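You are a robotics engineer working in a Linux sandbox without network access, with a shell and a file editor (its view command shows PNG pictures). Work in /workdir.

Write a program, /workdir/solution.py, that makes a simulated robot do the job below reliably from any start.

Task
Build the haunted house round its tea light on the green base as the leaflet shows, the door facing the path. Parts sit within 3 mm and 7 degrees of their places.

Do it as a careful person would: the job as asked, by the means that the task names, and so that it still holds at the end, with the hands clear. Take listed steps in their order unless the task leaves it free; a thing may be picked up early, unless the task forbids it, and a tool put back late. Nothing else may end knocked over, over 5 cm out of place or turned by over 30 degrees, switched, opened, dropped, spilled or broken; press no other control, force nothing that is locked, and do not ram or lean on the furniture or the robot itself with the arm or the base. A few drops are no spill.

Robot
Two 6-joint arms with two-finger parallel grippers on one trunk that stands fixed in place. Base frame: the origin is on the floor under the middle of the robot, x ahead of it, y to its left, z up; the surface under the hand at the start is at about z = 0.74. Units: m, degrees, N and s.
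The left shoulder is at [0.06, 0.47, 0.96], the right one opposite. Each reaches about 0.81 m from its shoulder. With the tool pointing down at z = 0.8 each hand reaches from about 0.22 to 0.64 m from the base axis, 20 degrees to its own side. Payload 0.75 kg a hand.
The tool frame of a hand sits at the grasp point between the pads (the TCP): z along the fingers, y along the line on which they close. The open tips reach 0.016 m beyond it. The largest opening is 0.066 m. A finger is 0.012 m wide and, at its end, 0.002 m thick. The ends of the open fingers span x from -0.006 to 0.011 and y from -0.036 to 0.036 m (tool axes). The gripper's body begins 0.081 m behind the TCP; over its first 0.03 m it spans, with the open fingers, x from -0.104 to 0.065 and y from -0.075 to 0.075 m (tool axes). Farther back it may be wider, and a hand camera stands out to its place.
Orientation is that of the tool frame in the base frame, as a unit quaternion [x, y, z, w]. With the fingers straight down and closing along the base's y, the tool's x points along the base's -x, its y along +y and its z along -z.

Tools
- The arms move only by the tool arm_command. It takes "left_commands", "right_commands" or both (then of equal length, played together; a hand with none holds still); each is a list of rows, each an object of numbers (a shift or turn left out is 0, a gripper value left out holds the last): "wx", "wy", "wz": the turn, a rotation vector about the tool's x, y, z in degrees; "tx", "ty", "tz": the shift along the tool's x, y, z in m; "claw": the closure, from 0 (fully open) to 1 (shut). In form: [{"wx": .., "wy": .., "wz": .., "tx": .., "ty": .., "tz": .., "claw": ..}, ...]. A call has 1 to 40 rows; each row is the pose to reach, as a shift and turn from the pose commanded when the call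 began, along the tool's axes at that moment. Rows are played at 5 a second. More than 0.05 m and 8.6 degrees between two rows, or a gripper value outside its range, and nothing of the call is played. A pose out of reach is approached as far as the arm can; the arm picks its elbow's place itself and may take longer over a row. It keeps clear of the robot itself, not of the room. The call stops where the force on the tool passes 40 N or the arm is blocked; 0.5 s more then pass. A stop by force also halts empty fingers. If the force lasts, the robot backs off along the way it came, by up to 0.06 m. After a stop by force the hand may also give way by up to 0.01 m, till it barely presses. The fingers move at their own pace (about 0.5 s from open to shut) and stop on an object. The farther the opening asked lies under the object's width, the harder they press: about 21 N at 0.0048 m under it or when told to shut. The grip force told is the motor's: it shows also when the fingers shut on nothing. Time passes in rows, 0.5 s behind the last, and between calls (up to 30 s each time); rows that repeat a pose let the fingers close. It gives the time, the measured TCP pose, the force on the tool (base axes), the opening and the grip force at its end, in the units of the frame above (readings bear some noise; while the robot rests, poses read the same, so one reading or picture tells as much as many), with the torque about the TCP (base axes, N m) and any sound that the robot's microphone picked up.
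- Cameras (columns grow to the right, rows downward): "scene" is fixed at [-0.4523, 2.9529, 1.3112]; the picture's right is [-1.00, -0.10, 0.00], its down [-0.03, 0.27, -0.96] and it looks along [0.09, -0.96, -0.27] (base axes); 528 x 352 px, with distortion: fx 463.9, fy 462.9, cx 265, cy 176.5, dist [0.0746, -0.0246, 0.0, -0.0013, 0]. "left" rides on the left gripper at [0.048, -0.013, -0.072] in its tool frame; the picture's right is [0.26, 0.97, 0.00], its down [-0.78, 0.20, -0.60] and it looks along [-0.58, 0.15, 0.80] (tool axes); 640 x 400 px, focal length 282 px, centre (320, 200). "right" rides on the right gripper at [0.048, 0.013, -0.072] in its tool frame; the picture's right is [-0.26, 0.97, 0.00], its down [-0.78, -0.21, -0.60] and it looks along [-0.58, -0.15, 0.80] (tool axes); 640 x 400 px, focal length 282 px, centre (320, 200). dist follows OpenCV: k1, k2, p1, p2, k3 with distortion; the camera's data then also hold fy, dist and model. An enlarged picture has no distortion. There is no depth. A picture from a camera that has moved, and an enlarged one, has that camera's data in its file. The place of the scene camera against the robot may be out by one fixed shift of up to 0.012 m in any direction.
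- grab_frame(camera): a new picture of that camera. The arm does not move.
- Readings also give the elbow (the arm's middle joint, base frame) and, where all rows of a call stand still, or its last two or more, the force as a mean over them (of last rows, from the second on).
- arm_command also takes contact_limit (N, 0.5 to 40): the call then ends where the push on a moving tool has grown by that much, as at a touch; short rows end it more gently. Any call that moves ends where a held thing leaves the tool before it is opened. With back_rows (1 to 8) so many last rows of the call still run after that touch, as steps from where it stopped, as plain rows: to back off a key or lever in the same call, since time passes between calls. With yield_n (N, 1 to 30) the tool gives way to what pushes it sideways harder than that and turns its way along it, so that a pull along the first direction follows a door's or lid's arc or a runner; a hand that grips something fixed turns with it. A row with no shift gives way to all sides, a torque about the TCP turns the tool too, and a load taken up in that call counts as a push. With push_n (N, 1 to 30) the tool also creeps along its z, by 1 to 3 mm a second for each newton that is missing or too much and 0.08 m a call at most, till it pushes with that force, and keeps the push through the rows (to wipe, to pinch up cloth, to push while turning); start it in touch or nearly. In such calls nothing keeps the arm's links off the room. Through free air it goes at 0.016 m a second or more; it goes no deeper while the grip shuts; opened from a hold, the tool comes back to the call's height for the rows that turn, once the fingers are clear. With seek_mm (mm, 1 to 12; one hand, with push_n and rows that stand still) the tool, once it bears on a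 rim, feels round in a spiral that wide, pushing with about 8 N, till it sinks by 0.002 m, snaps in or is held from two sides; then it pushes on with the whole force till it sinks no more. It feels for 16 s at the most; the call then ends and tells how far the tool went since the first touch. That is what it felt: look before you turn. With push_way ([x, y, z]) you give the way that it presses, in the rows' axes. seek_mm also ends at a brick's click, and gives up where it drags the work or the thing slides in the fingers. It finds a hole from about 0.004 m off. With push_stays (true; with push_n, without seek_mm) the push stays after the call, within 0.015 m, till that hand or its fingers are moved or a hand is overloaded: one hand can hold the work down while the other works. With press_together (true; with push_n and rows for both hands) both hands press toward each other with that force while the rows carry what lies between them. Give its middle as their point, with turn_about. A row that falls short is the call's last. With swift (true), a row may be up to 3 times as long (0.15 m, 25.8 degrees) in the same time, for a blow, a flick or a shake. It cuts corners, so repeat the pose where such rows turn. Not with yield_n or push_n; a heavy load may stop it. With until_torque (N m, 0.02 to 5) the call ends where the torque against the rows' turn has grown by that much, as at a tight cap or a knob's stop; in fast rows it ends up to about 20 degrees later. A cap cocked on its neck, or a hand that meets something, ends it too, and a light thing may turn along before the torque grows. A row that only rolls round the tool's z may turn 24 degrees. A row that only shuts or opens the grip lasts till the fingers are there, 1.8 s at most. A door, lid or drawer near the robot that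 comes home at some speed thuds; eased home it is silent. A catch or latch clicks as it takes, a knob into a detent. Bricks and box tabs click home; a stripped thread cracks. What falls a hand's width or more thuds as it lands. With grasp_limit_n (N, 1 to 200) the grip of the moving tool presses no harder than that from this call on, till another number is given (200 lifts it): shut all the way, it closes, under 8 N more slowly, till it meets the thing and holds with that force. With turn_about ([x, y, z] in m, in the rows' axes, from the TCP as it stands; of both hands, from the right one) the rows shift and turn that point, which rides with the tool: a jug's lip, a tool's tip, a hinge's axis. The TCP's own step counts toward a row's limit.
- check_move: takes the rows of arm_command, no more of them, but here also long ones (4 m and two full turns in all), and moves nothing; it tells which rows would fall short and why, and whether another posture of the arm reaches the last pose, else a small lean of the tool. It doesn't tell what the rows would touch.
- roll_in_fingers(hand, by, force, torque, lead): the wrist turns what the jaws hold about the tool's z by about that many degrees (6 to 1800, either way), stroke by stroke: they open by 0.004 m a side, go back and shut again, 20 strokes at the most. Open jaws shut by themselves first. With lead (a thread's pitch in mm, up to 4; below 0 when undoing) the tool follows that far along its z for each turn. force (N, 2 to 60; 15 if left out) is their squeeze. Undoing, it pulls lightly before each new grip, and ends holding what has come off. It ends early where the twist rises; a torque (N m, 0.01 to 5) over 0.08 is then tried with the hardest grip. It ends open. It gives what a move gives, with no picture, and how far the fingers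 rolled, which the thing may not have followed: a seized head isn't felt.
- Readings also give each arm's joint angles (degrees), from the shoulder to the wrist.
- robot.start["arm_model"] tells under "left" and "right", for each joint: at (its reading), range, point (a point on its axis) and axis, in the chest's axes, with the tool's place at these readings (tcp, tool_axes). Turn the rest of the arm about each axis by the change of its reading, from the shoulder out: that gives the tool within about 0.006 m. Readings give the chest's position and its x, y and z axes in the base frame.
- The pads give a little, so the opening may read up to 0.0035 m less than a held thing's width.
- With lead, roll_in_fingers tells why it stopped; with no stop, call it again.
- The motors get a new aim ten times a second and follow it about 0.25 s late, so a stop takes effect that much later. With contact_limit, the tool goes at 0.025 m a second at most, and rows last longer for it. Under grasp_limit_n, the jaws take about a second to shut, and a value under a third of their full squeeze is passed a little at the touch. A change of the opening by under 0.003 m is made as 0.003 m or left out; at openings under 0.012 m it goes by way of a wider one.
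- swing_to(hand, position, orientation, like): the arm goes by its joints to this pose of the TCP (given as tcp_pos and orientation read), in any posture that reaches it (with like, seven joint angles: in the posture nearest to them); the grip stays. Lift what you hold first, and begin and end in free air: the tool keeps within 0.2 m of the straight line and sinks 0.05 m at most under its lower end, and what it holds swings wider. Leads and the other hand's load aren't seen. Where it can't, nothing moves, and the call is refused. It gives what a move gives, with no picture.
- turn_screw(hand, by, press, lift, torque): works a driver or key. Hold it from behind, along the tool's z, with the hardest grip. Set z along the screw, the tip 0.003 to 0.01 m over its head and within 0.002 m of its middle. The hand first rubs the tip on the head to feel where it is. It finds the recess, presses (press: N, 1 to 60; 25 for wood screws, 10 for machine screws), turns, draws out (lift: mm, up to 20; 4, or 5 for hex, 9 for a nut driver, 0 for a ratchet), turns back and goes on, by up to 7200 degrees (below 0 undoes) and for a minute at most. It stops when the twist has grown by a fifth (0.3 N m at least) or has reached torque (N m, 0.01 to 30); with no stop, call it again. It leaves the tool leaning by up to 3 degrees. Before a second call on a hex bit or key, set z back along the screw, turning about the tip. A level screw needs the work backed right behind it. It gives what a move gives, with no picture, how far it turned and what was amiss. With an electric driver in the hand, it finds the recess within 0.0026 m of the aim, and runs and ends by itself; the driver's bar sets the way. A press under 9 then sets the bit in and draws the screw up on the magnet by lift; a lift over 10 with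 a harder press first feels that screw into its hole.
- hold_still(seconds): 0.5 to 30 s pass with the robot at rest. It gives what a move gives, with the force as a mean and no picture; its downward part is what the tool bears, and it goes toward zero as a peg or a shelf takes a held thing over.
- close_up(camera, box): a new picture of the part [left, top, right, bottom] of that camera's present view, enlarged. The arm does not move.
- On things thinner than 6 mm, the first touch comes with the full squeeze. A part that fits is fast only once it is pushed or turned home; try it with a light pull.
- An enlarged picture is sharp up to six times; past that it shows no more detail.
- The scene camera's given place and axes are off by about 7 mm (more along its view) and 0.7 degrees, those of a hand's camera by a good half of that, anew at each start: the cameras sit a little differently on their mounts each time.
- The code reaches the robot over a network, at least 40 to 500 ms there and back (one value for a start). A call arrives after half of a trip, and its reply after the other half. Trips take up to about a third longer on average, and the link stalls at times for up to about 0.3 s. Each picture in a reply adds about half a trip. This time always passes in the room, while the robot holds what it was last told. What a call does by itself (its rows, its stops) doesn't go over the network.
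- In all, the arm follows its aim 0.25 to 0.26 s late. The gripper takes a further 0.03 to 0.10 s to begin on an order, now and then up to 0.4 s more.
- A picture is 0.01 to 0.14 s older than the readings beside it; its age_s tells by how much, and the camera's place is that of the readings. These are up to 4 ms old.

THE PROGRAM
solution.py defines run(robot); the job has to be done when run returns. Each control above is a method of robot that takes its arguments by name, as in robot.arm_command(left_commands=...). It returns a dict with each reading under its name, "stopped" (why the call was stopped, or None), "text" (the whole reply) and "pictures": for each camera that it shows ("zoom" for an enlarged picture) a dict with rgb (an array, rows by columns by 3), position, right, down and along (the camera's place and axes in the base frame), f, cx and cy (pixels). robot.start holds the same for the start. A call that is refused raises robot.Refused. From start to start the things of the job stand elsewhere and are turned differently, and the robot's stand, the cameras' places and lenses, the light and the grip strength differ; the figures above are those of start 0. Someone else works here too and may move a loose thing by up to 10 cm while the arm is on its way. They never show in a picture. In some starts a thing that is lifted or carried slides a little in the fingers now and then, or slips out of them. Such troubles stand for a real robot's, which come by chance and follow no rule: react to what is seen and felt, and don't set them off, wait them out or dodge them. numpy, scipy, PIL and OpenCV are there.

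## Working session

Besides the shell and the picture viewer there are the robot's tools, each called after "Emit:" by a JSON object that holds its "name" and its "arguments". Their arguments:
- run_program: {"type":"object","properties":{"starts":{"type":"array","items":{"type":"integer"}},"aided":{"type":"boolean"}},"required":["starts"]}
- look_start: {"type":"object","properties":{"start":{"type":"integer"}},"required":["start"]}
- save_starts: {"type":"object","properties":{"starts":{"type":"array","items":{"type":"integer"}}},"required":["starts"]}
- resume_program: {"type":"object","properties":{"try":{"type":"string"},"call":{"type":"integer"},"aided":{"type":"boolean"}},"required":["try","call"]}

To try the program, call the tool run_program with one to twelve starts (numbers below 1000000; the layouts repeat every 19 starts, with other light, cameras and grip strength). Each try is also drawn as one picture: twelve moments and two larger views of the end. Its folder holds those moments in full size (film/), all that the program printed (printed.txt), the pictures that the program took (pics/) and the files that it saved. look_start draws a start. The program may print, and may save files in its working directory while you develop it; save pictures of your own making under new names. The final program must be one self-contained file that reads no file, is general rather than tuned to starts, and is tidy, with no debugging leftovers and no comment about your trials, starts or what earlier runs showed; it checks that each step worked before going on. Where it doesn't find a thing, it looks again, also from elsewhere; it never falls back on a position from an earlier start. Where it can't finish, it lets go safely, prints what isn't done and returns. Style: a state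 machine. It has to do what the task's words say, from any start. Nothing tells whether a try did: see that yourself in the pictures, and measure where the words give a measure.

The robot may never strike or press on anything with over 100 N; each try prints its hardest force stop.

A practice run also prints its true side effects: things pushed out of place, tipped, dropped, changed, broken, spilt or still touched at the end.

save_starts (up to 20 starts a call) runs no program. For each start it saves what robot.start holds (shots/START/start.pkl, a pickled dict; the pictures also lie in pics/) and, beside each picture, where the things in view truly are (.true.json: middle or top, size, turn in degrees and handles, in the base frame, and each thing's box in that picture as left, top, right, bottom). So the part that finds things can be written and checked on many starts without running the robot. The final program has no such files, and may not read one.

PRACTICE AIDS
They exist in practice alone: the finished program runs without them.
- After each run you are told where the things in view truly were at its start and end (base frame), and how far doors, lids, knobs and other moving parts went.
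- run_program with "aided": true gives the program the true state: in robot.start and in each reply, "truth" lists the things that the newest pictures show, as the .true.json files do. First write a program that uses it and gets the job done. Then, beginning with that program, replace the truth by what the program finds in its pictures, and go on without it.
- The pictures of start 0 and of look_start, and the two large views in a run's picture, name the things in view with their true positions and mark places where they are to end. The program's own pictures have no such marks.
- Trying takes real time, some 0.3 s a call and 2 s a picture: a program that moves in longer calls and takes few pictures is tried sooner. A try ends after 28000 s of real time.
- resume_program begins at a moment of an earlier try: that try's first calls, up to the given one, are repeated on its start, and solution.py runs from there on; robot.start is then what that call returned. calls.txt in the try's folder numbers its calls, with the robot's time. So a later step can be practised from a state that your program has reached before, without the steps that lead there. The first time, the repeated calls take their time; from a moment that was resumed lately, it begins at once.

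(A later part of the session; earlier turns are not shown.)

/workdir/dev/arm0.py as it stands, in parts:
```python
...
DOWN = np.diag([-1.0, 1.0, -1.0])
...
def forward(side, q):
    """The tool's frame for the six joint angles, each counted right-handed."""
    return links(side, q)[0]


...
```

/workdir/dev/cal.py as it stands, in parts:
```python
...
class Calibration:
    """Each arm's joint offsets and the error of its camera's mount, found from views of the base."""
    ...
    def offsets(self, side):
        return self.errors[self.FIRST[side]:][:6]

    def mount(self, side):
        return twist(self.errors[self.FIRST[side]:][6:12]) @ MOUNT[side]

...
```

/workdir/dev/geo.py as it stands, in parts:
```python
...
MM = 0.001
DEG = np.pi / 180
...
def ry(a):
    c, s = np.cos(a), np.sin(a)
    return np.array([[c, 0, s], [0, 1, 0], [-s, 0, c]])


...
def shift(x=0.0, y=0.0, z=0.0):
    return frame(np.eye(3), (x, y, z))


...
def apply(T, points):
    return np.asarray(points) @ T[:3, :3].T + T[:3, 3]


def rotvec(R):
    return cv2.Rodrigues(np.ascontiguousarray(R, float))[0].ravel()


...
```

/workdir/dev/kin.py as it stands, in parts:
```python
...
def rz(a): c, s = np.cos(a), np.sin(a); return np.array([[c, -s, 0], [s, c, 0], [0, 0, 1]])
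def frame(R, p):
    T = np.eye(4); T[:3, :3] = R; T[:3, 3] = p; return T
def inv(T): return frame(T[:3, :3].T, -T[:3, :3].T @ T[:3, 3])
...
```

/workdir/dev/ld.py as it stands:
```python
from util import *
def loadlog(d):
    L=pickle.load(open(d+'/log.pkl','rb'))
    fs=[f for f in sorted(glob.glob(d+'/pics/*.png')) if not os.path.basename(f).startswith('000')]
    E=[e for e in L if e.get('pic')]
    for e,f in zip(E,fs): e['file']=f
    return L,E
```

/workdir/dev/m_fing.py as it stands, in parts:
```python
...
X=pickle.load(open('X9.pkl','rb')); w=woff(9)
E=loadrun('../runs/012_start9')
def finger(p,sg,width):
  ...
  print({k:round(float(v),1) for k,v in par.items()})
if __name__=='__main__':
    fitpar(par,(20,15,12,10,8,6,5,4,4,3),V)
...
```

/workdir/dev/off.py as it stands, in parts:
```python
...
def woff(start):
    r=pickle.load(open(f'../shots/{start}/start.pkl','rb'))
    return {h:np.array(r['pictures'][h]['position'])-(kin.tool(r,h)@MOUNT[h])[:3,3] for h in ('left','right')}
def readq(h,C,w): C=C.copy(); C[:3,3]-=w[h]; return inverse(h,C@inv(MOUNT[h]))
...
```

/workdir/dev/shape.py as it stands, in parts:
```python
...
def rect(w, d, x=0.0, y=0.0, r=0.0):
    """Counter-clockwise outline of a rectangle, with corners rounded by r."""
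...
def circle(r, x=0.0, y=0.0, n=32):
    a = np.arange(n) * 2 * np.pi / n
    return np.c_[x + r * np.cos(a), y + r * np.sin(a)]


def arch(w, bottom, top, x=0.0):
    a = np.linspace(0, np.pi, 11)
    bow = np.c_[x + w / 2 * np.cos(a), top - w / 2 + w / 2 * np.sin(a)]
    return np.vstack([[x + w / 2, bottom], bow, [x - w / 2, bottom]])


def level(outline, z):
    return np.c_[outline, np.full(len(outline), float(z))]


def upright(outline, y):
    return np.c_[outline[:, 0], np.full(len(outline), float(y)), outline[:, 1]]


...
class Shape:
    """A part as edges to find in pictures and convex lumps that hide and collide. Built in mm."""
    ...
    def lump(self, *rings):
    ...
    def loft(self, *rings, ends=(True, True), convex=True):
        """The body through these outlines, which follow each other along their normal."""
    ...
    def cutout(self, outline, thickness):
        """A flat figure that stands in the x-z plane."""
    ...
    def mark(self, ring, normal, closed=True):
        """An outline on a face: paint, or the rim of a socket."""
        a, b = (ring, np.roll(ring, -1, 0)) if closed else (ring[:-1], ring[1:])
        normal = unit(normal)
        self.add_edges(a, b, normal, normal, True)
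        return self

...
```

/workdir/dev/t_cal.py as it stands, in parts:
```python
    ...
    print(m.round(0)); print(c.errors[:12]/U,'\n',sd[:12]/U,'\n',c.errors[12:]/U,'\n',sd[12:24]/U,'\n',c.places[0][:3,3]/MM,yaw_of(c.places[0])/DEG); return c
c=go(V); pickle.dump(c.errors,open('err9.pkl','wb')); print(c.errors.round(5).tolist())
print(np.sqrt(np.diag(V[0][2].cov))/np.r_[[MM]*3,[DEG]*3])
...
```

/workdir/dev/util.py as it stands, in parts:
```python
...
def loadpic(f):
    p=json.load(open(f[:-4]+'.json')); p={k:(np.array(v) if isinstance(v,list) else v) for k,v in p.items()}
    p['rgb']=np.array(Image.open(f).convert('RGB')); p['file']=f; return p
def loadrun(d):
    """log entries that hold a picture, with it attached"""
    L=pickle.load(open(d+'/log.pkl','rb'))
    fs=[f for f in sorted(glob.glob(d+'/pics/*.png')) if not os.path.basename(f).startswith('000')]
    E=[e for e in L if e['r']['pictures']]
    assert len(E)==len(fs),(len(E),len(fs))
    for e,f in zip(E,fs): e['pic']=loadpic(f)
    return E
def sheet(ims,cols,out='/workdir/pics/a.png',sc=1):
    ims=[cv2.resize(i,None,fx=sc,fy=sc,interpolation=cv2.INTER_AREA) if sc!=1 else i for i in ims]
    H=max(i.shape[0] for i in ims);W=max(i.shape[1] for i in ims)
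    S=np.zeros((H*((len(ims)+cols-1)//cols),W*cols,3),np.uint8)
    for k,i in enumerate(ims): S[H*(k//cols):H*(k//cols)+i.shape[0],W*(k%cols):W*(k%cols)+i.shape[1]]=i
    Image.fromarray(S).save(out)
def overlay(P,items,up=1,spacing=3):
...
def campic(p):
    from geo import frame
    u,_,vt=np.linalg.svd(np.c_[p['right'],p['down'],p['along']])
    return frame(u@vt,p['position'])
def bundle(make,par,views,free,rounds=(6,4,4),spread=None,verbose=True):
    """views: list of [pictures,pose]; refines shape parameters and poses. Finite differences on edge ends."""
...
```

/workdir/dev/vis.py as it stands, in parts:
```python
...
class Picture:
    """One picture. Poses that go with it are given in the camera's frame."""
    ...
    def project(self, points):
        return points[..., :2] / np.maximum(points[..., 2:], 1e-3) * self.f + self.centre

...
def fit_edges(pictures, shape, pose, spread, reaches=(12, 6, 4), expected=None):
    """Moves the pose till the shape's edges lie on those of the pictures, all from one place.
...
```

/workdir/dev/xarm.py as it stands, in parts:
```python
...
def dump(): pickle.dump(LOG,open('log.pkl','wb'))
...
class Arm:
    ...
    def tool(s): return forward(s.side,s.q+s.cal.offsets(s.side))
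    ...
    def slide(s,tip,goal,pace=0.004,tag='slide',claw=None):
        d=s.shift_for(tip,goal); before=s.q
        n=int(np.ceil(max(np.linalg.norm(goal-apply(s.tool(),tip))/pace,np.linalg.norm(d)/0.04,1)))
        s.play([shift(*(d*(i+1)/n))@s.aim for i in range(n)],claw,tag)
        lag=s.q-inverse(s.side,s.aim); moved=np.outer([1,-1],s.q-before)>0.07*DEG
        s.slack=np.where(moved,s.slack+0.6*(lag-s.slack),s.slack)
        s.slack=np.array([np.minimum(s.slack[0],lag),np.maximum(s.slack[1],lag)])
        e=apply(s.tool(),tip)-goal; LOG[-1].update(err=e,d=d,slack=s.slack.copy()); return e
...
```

View /workdir/pics/a.png

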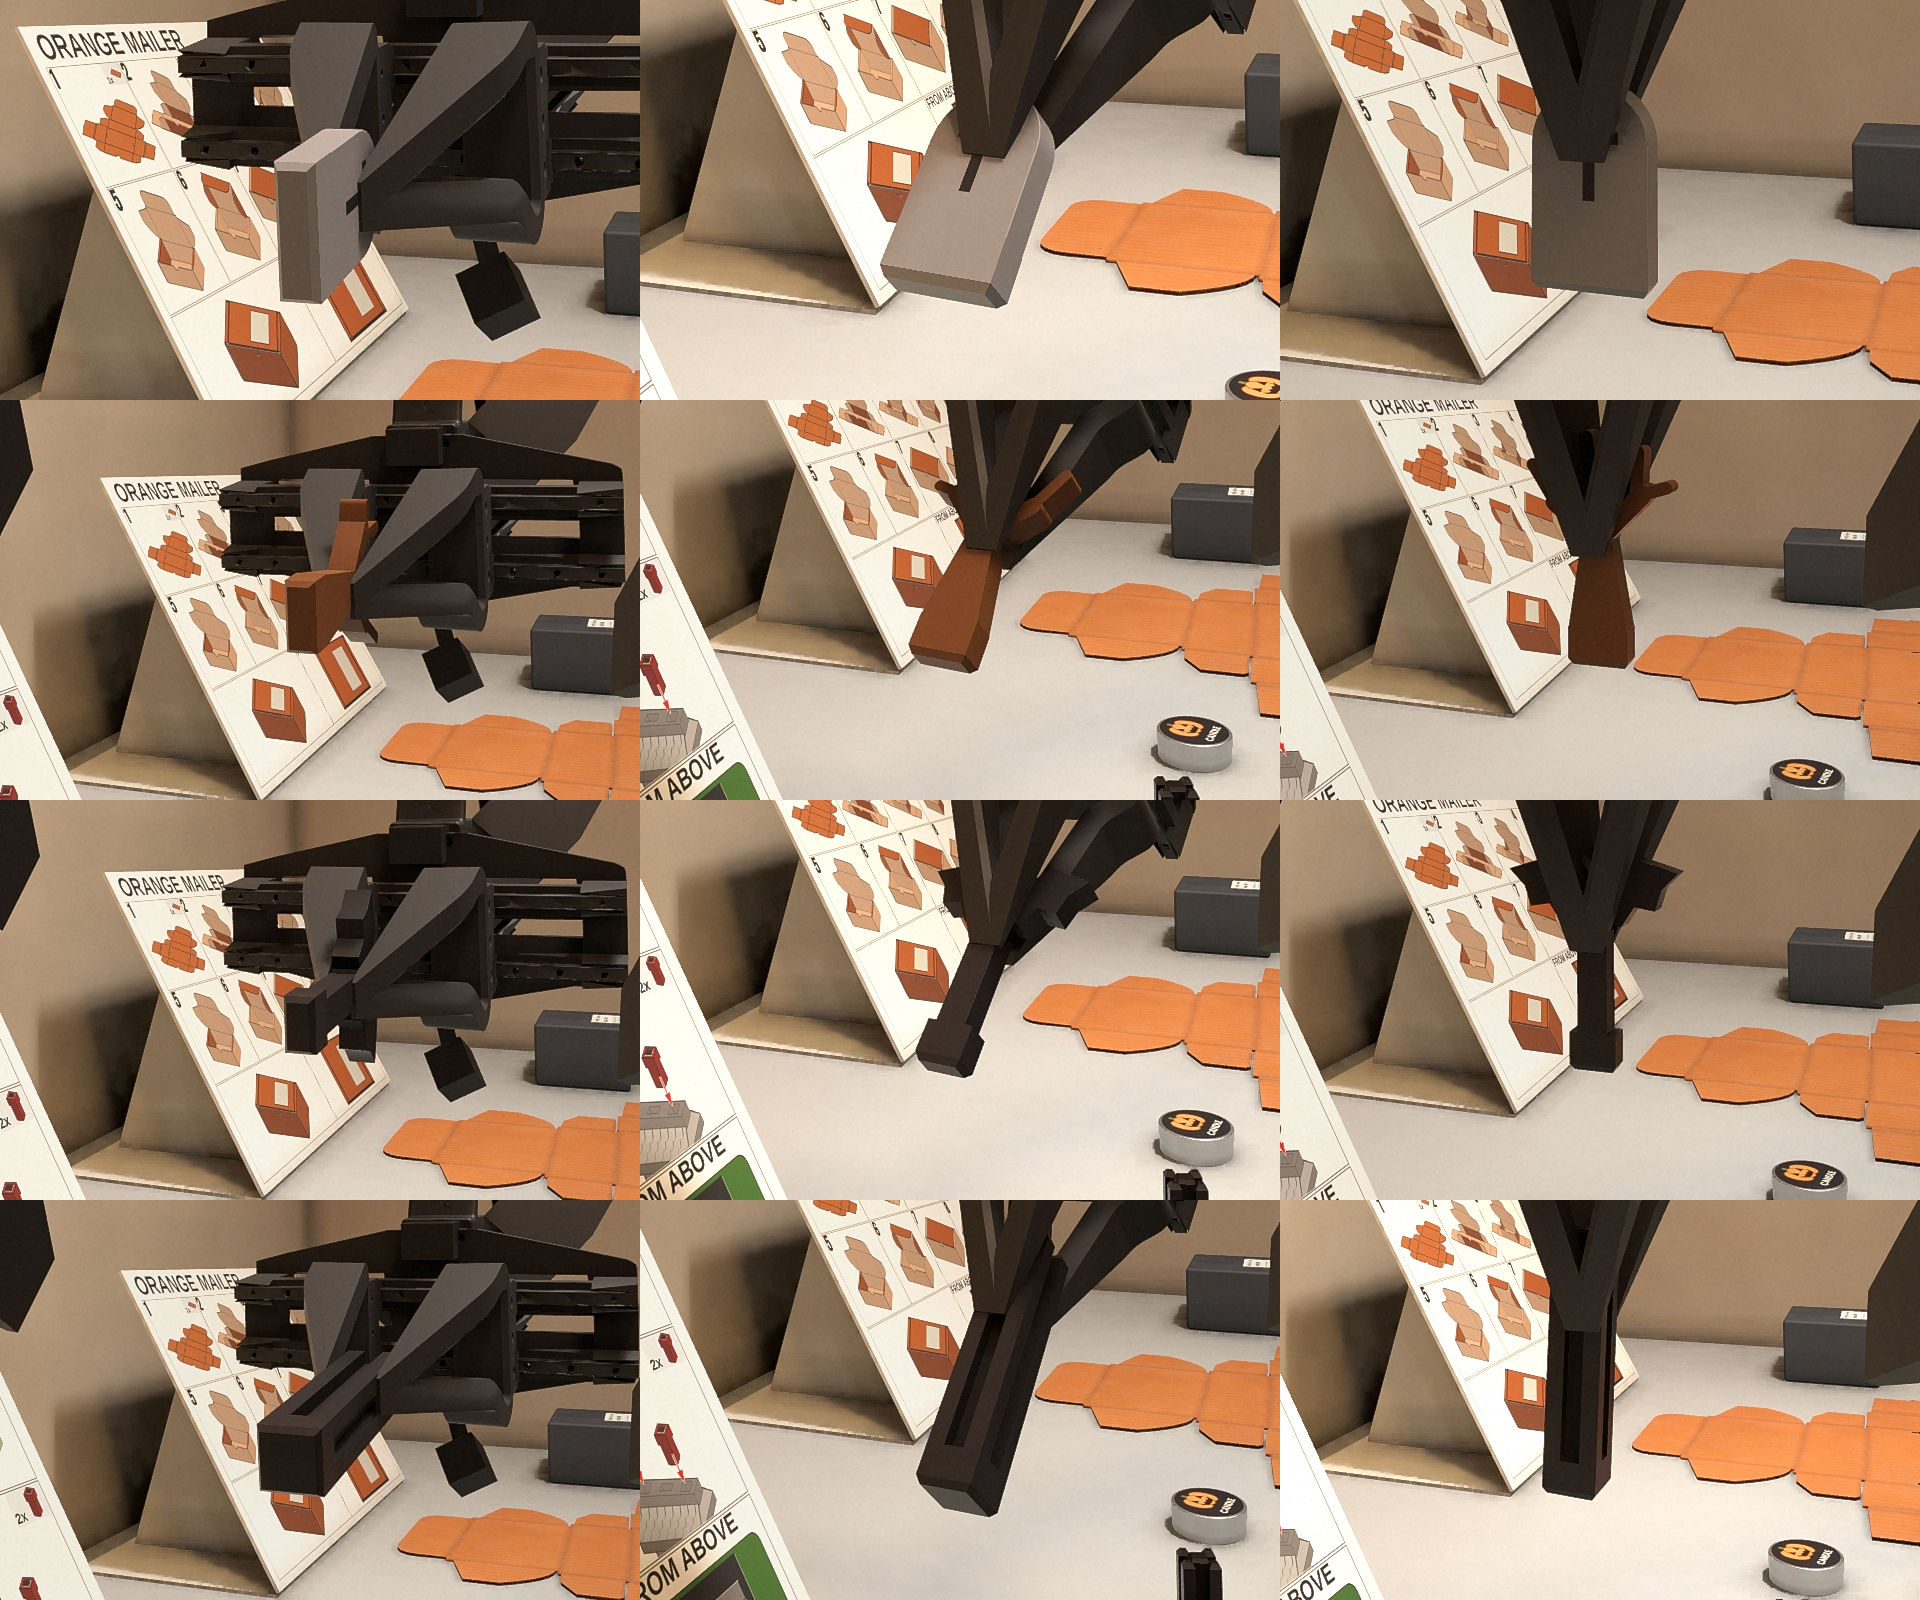

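View /workdir/pics/b.png

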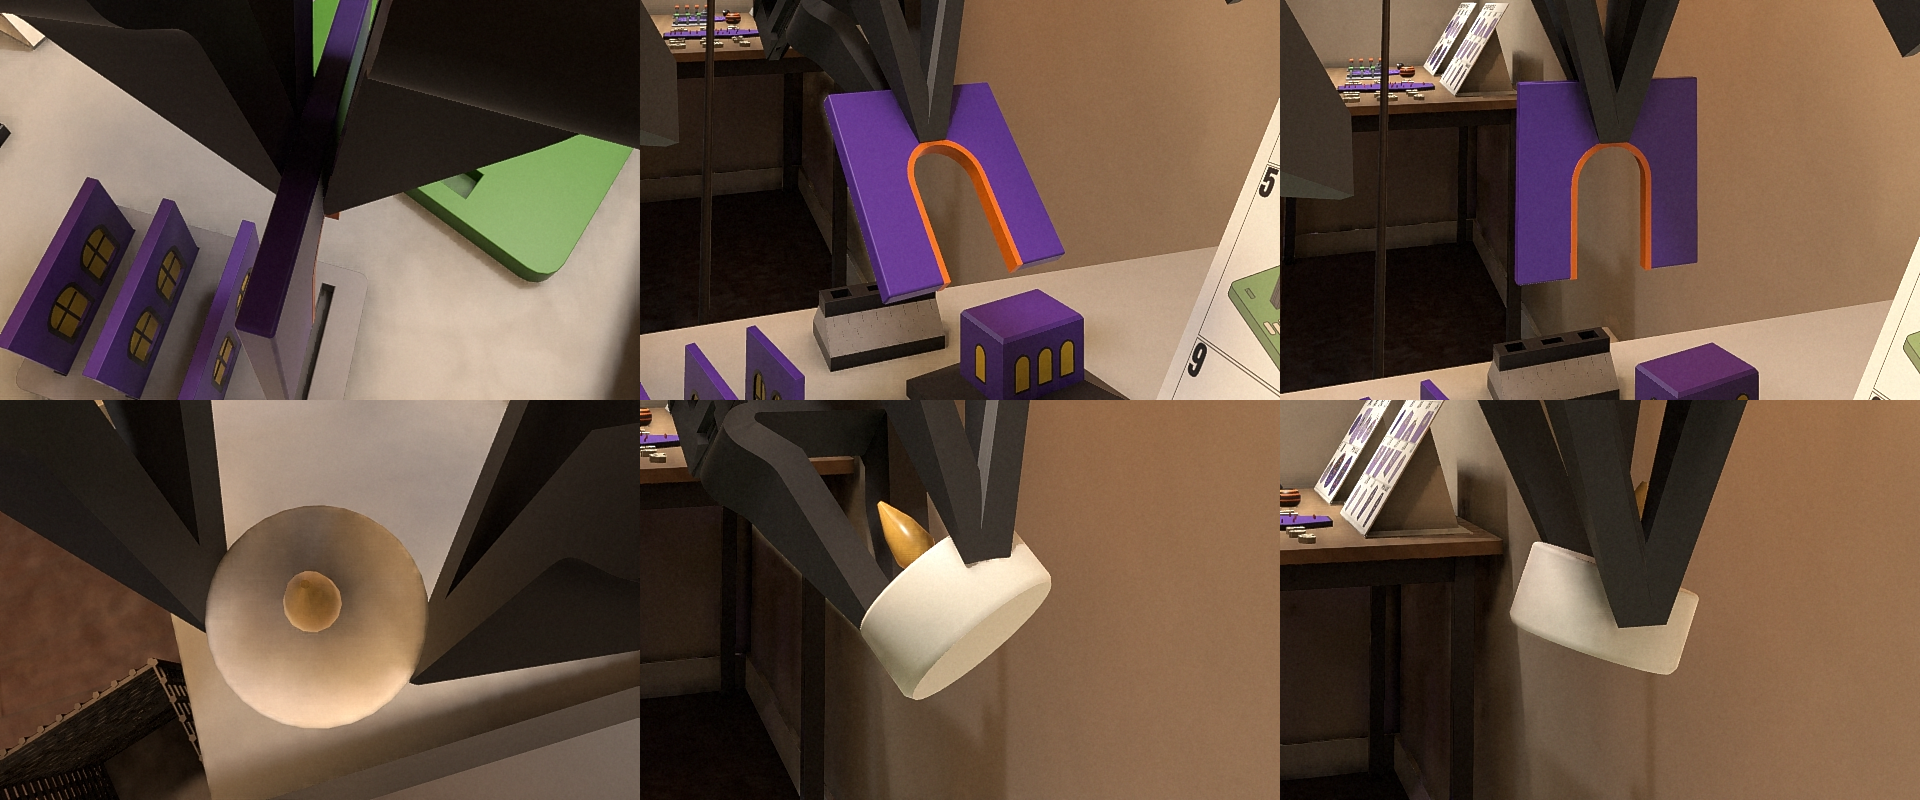

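View /workdir/pics/c.png

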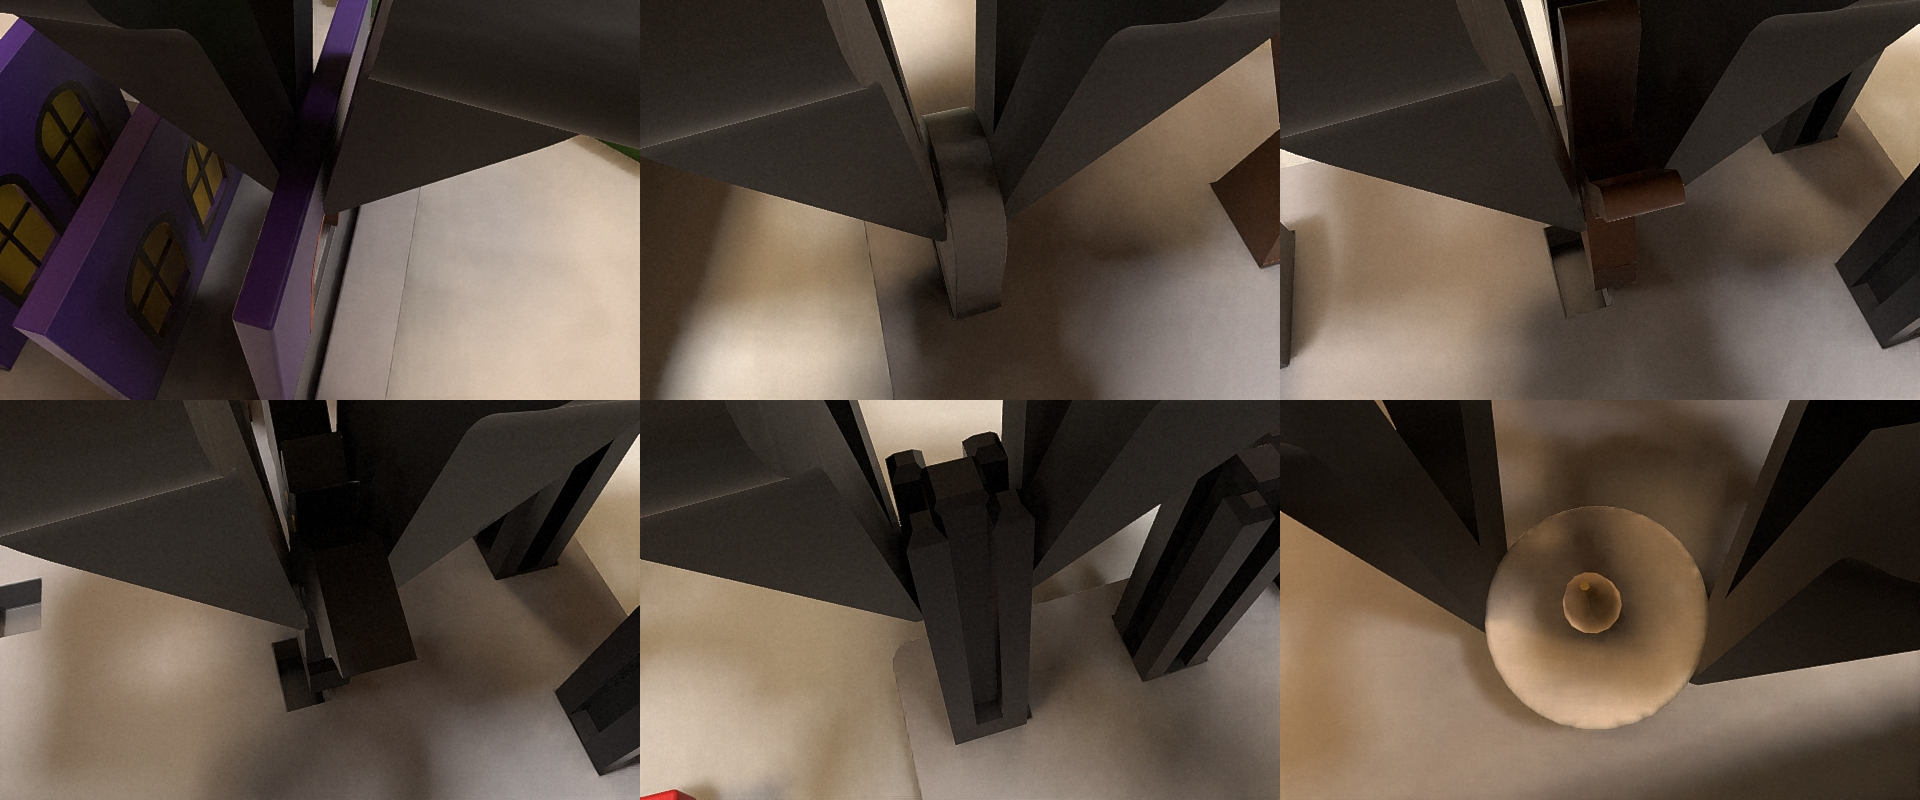

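```bash
cd /workdir/dev
cat > data9.py <<'E'
from ld import *
from cal import *
import kin,off
cal=Calibration(); cal.errors=pickle.load(open('err9.pkl','rb')); w9=off.woff(9)
E12=loadrun('../runs/012_start9')
for e in E12:
    h=e['h']; q=off.readq(h,campic(e['pic']),w9); e['tool']=forward(h,q+cal.offsets(h)); e['cam']=e['tool']@cal.mount(h); e['width']=e['last'][h+'_width']
_,E14=loadlog('../runs/014_start9'); _,E18=loadlog('../runs/018_start9')
for e in E14+E18: e['pic']=loadpic(e['file'])
def at(x,y,z,yaw): return frame(rz(yaw*DEG),[x,y,z])
def rectify(e,T,xr,zr,y=0,k=12):
    P=Picture(e['pic']); X,Z=np.meshgrid(np.arange(xr[0]*k,xr[1]*k)/k,np.arange(zr[1]*k,zr[0]*k,-1)/k)
    uv=P.project(apply(inv(e['cam'])@T,np.stack([X,np.full_like(X,y),Z],-1)*MM)).astype(np.float32)
    im=cv2.remap(P.rgb,uv,None,cv2.INTER_CUBIC); im=(255*(im/255.)**0.6).astype(np.uint8)
    for x in range(int(np.ceil(xr[0]/5))*5,xr[1],5):
        im[::4,int((x-xr[0])*k)]=(0,255,255); cv2.putText(im,str(x),(int((x-xr[0])*k)+2,12),0,0.4,(0,0,255))
    for z in range(int(np.ceil(zr[0]/5))*5+5,zr[1],5):
        im[int((zr[1]-z)*k),::4]=(0,255,255); cv2.putText(im,str(z),(2,int((zr[1]-z)*k)-2),0,0.4,(0,0,255))
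    return im
E
rm -f ../pics/a.png; python - <<'E'
from data9 import *
sheet([rectify(E12[42],at(.322,-.2462,.744,-74),(-30,30),(0,72),-4),rectify(E12[43],at(.298,-.1642,.744,-74),(-30,30),(0,72),-4),rectify(E12[44],at(.2388,-.1692,.744,-74),(-20,20),(0,72),-4)],3)
E
```

```text
(no output)
```

View /workdir/pics/a.png

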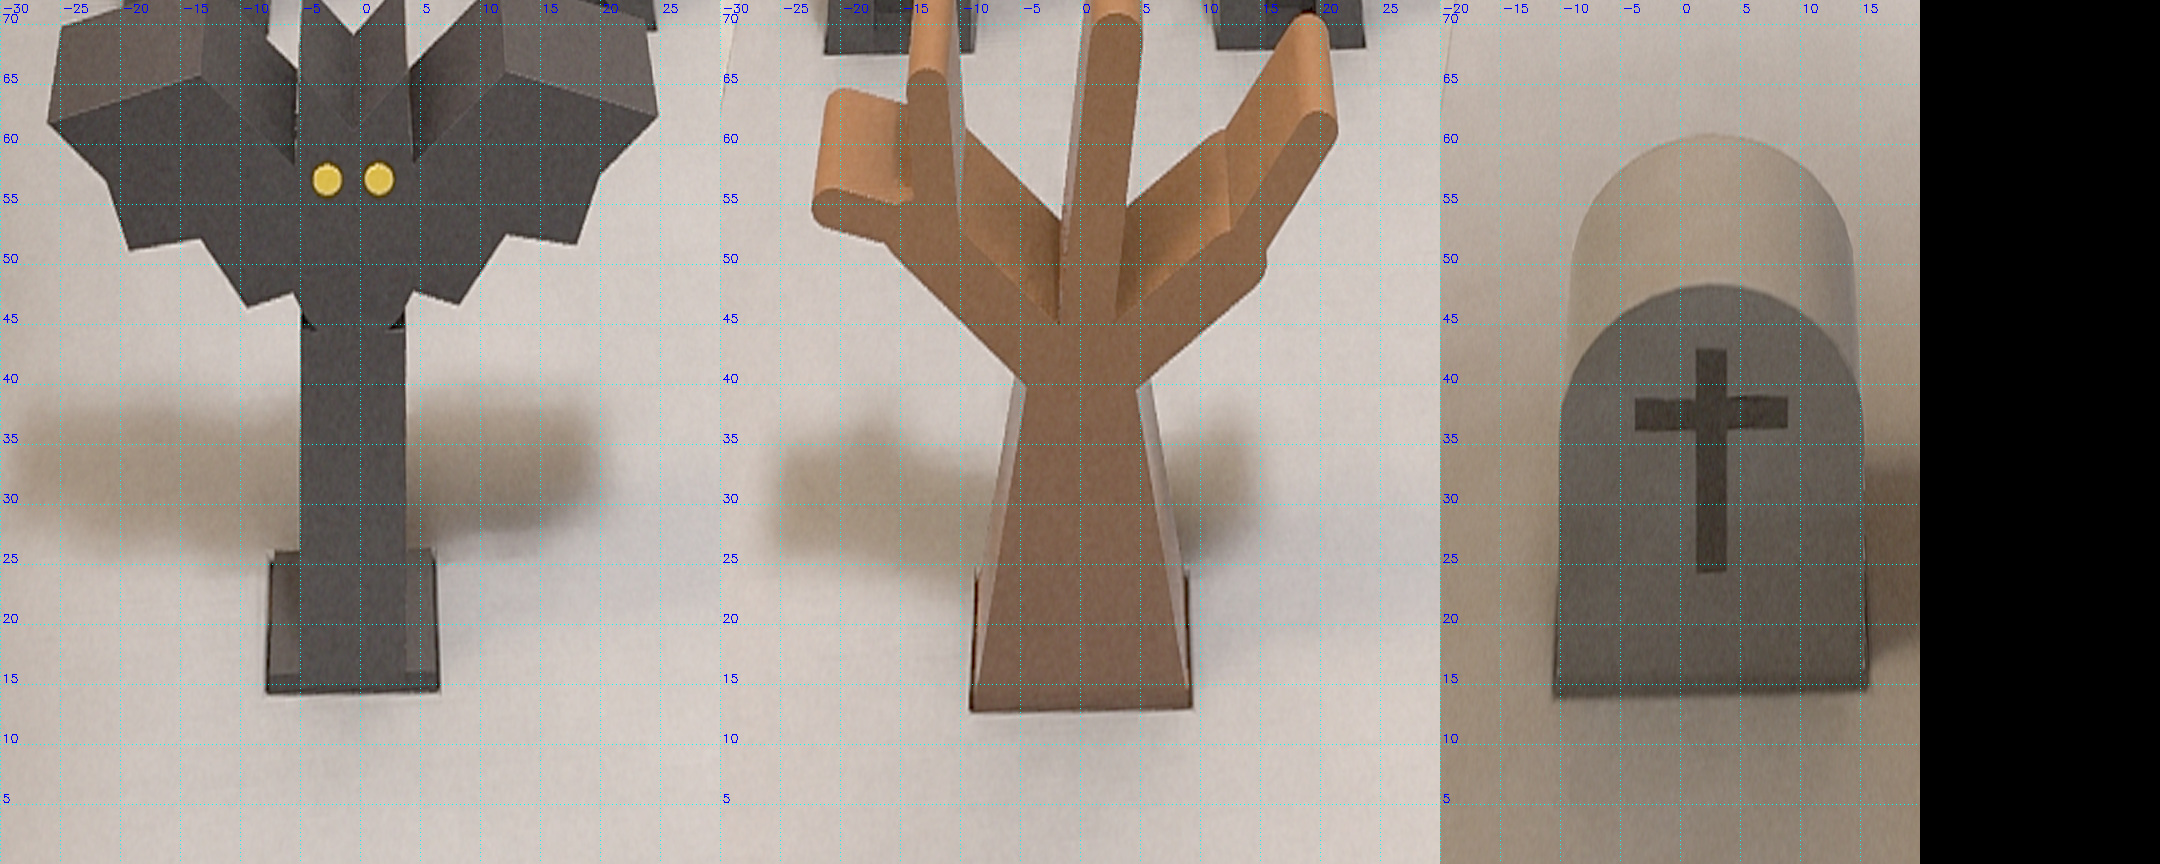

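```bash
cd /workdir/dev; cat > m_parts.py <<'E'
from data9 import *
UP=np.array([0,0,1.]); FRONT=np.array([0,-1.,0])
def foot(w,d,top,c,ch): return [level(rect(w-2*c,d-2*c),0),level(rect(w,d),ch),level(rect(w,d),top)]
def both(s,outline,y,closed=True,turn=np.eye(3)):
    for k in (-1,1): s.mark(upright(outline,k*y)@turn.T,turn@[0,k,0],closed)
def wall(p):
    s=Shape().loft(level(rect(63,p['t']),0),level(rect(63,p['t']),64))
    for x in (-p['x'],p['x']): both(s,arch(p['w'],p['b'],p['top'],x),p['y'])
    return s
def door(p):
    s=Shape().loft(level(rect(63,p['t']),0),level(rect(63,p['t']),64))
    both(s,arch(p['w'],0,p['top']),p['y'],False); both(s,arch(p['w2'],0,p['top2']),p['y'],False)
    return s
def post(p):
    s=Shape().loft(*foot(16,16,p['f'],p['c'],p['ch']),ends=(True,False))
    def bar(w,x,y,c): s.loft(level(rect(w,w,x,y),p['f']),level(rect(w,w,x,y),76-p['th']),level(rect(w-2*c,w-2*c,x,y),76),ends=(False,True))
    bar(p['core'],0,0,p['cc'])
    for x in(-1,1):
        for y in(-1,1): bar(p['rib'],x*(8-p['rib']/2),y*(8-p['rib']/2),p['rc'])
    for k in range(4): s.mark(upright(np.array([[p['rib']-8,p['f']],[8-p['rib'],p['f']]]),-8)@rz(k*np.pi/2).T,rz(k*np.pi/2)@FRONT,False)
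    return s
def storey(p):
    b=rect(p['w'],p['d'],p['x'],p['y'])
    s=Shape().loft(level(rect(100,100),0),level(rect(100,100),p['rim']),level(b,p['z']))
    s.loft(level(b,p['z']),level(b,56-p['ch']),level(rect(p['w']-2*p['c'],p['d']-2*p['c'],p['x'],p['y']),56),ends=(False,True))
    for x in (-p['wx'],0,p['wx']): both(s,arch(p['ww'],p['wb'],p['wt'],x),p['d']/2+p['wy'])
    both(s,arch(p['ww'],p['wb'],p['wt']),p['w']/2+p['wy'],True,rz(np.pi/2))
    s.mark(level(rect(p['rw'],p['rw']),0),-UP)
    return s
def roof(p):
    b=rect(p['w'],p['d'])
    s=Shape().loft(level(rect(78,56),0),level(rect(78,56),p['rim']),level(b,p['z']))
    s.loft(level(b,p['z']),level(b,36),ends=(False,True))
    for x in (-p['sx'],p['sx']): s.mark(level(rect(p['s'],p['s'],x),36),UP)
    s.mark(level(rect(p['bw'],p['bd']),36),UP); s.mark(level(rect(p['rw'],p['rd']),0),-UP)
    return s
def chimney(p):
    s=Shape().loft(*foot(p['w'],p['w'],p['z'],p['c'],p['ch']),ends=(True,False))
    s.loft(level(rect(p['cap'],p['cap']),p['z']),level(rect(p['cap'],p['cap']),p['top'])); s.mark(level(rect(p['k'],p['k']),32),UP)
    return s
def light(p):
    s=Shape().loft(level(circle(p['r']-p['c']),0),level(circle(p['r']),p['c']),level(circle(p['r']),p['h']-p['c']),level(circle(p['r']-p['c']),p['h']))
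    s.marked[:]=False; n=len(s.marked)
    s.loft(*[level(circle(r,n=12),z) for r,z in ((p['r0'],p['h']+0.5),(p['r1'],p['z1']),(p['r2'],p['z2']),(p['r3'],p['z3']),(0.6,36))]); s.marked[n:]=False
    return s
def stone(p):
    s=Shape().loft(*foot(26,8,p['ch']+1,p['c'],p['ch']),ends=(True,False))
    s.cutout(arch(26,p['ch'],44),8)
    a,b,z0,z1,z2,z3=p['a'],p['b'],p['z0'],p['z1'],p['z2'],p['z3']
    half=np.array([[a,z0],[a,z1],[b,z1],[b,z2],[a,z2],[a,z3]]); both(s,np.r_[half,half[::-1]*[-1,1]],4.1)
    return s
BAT=[(4.5,10),(4.5,41),(5,43.6),(8.8,42.6),(12.7,48.3),(18.8,47.5),(21,53.3),(26,58.2),(12.8,62),(5,54.5),(4.5,62),(0,57.3)]
def bat(p):
    s=Shape().loft(*foot(p['w'],8,p['z0'],p['c'],p['ch']))
    half=np.array([[p[f'x{i}'],p[f'z{i}']] for i in range(len(BAT))]); s.cutout(np.r_[half,half[-2::-1]*[-1,1]],8)
    for x in(-1,1): both(s,circle(p['er'],x*p['ex'],p['ez'],8),4.2)
    return s
TREE=[(9,10),(4.6,36.7),(15.3,46),(15.6,48),(21.6,58),(20.3,59.7),(18.5,59.2),(12.5,49.8),(10.5,49),(3,42.6),(5.1,66),(4,67.7),(2,67.9),(0.8,66.5),(-1.8,42),(-9.6,49),(-11,62),(-12.8,63.3),(-14.5,62),(-14,52.5),(-21,53.3),(-22.3,52),(-21.5,50.3),(-16.3,49),(-4.6,36.7),(-9,10)]
def tree(p):
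    s=Shape().loft(*foot(18,8,p['z0'],p['c'],p['ch']),ends=(True,False))
    s.cutout(np.array([[p[f'x{i}'],p[f'z{i}']] for i in range(len(TREE))]),8)
    return s
def pts(L): return {f'{a}{i}':v for i,xz in enumerate(L) for a,v in zip('xz',xz)}
PAR=dict(wall=dict(t=5,x=12.5,w=19.5,b=14,top=50,y=2.7),door=dict(t=5,w=26,top=44,w2=22,top2=42,y=2.7),
 post=dict(f=10,c=1.5,ch=1.5,th=2,core=8,cc=1.2,rib=5,rc=1.2),
 storey=dict(w=64,d=44,x=0,y=0,rim=8,z=23,ch=2,c=2,wx=17,ww=9,wb=30,wt=46,wy=0.2,rw=89),
 roof=dict(w=72,d=20,rim=8,z=26,sx=25,s=13,bw=14,bd=9,rw=65,rd=45),
 chimney=dict(w=12,z=22,c=1.5,ch=1.5,cap=14.8,top=31.7,k=9),light=dict(r=18.5,c=0.7,h=17,r0=1.8,r1=3.8,z1=21,r2=4.2,z2=25,r3=2.8,z3=31),
 stone=dict(c=1.5,ch=1.5,a=1.3,b=6.5,z0=20,z1=32,z2=34.6,z3=38.6),bat=dict(w=13,c=1.5,ch=1.5,er=1.25,ex=2.2,ez=53,**pts(BAT)),tree=dict(c=1.5,ch=1.5,**pts(TREE)))
def fingers(w):
    s=Shape()
    for k in(-1,1):
        def ring(x0,x1,t,z): return level(np.array([[x0,k*w/2],[x1,k*w/2],[x1,k*(w/2+t)],[x0,k*(w/2+t)]]),z)
        s.lump(ring(-2,8.5,1,16.4),ring(-14,15.6,17.6,-20),ring(-26,26,25,-45),ring(-26,26,25,-75))
    return s
def robust(P,sh,T,s=3*MM):
    best=None; k=P.f/T[2,3]*MM
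    for dx in(-s,0,s):
        for dy in(-s,0,s):
            F=fit_edges([P],sh,shift(dx,dy,0)@T,np.r_[[4*MM]*3,[2*DEG]*3],(int(np.clip(2.5*k,8,24)),10,6,4))
            if best is None or F.share>best.share: best=F
    return best.pose
def table(i,T):
    e=E12[i]; P=Picture(e['pic']); P.blockers=[(fingers(e['width']/MM),inv(cal.mount(e['h'])),1*MM)]; return P,inv(e['cam'])@T,e
def shown(E,name,inhand):
    out=[]
    for e in E:
        if e['tag']==name+' shown':
            h='left' if e['h']=='right' else 'right'; P=Picture(e['pic']); tool=inv(e['cam'])@e['tools'][h]
            P.blockers=[(fingers(e['widths'][h]/MM+1),tool,1*MM)]; out.append((P,tool@inhand,e))
    return out
def hand(z,turn=0,x=0,tilt=0): return shift(x*MM,0,z*MM)@frame(ry(tilt*DEG)@DOWN@rz(turn*DEG))
def slab(): return Shape().lump(level(rect(60,60),-20),level(rect(60,60),10))
def sunk(v): v[0].blockers.append((slab(),v[1],0.2*MM)); return v
V=dict(
 wall=lambda:shown(E14,'wall',hand(70.5,0,4)),door=lambda:shown(E18,'door',hand(58.4)),
 post=lambda:shown(E18,'post',hand(62.4))+[sunk(table(i,at(.360,-.171,.744,-74))) for i in(45,46)],
 storey=lambda:[table(i,at(.536,.28,.74,-168)) for i in(27,28,29)]+shown(E14,'storey',hand(62,0,2)),
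 roof=lambda:[table(i,at(.476,.389,.74,2)) for i in(30,31,32,33)]+shown(E14,'roof',hand(47,0,2)),
 chimney=lambda:[table(i,at(.445,.025,.74,-144)) for i in(34,35)],
 light=lambda:[table(i,at(.216,.388,.74,0)) for i in(36,37)]+shown(E18,'light',hand(22,0,-4,-20)),
 stone=lambda:[sunk(table(44,at(.241,-.171,.744,-74)))]+shown(E18,'stone',hand(40.4)),
 bat=lambda:[sunk(table(i,at(.324,-.247,.744,-74))) for i in(42,38,40)]+shown(E18,'bat',hand(50.4)),
 tree=lambda:[sunk(table(i,at(.300,-.165,.744,-74))) for i in(43,38,40)]+shown(E18,'tree',hand(48.4,180)))
if __name__=='__main__':
    import sys
    ims=[]
    for name in sys.argv[1:]:
        make=globals()[name]; par=PAR[name]; vs=V[name](); sh=make(par)
        views=[[[P],robust(P,sh,T)] for P,T,e in vs]
        free=[k for k in par if not(name=='bat' and k in('x11','x7')) and not (name=='tree' and k in('x0','x25','z11','z12'))]
        print(name); par=bundle(make,par,views,free,(14,10,8,6,5,4,4),np.r_[[4*MM]*3,[2*DEG]*3])
        pickle.dump((par,[v[1] for v in views]),open(f'par_{name}.pkl','wb'))
        for v,(P,T,e) in zip(views,vs):
            if 'tools' not in e: W=e['cam']@v[1]; print('  world',W[:3,3]/MM,rotvec(W[:3,:3])/DEG)
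            else: W=inv(e['tools']['left' if e['h']=='right' else 'right'])@e['cam']@v[1]; print('  hand',W[:3,3]/MM,rotvec(W[:3,:3]@DOWN)/DEG)
            ims.append(overlay(P,[(make(par),v[1])])[::-1,::-1])
    sheet(ims,4,sc=0.78)
E
rm -f ../pics/a.png; time python m_parts.py storey roof
```

```text
storey
w=58.02(0.06) d=44.08(0.06) x=-0.01(0.04) y=-0.02(0.04) rim=8.93(0.03) z=19.01(0.53) ch=2.35(0.15) c=1.48(0.04) wx=16.00(0.04) ww=8.97(0.06) wb=26.00(0.07) wt=43.93(0.07) wy=0.23(0.04) rw=89.48(0.07) 
shares [0.98 0.94 0.93 0.97 0.92 0.95 0.9 ]
  world [538.07 280.99 744.65] [   0.93   -0.8  -167.17]
  world [534.99 282.36 740.34] [  -0.02   -0.19 -167.13]
  world [534.92 282.53 740.41] [   0.12   -0.06 -167.1 ]
  hand [ 3.27  0.24 61.72] [-0.43  0.04 -0.37]
  hand [ 3.59 -0.17 61.98] [-0.31 -0.39 -0.34]
  hand [ 3.51  0.2  61.39] [-0.26 -0.27 -0.38]
  hand [ 3.85 -1.07 61.54] [ 0.05 -0.27 -0.5 ]
roof
w=78.07(0.06) d=20.09(0.03) rim=8.98(0.03) z=26.10(0.03) sx=26.05(0.03) s=13.09(0.03) bw=15.04(0.08) bd=9.05(0.06) rw=58.81(0.11) rd=44.88(0.10) 
shares [0.9  0.99 0.88 0.96 0.93 0.94 0.97 0.94]
  world [478.26 392.19 744.16] [-0.3  -0.87  2.88]
  world [474.73 391.03 739.73] [ 0.27 -0.01  2.74]
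  world [474.91 391.67 738.89] [-0.88 -0.17  2.76]
  world [474.52 391.24 740.24] [-0.36 -0.57  2.76]
  hand [ 3.13 -0.45 46.85] [ 0.01 -0.33 -0.23]
  hand [ 3.99 -0.97 47.15] [ 0.08 -0.72 -0.1 ]
  hand [ 4.11 -0.95 46.05] [ 0.09 -0.74 -0.42]
  hand [ 4.09 -1.   45.93] [ 0.63 -0.33 -0.42]
real	0m9.201s
user	0m8.665s
sys	0m0.534s
```

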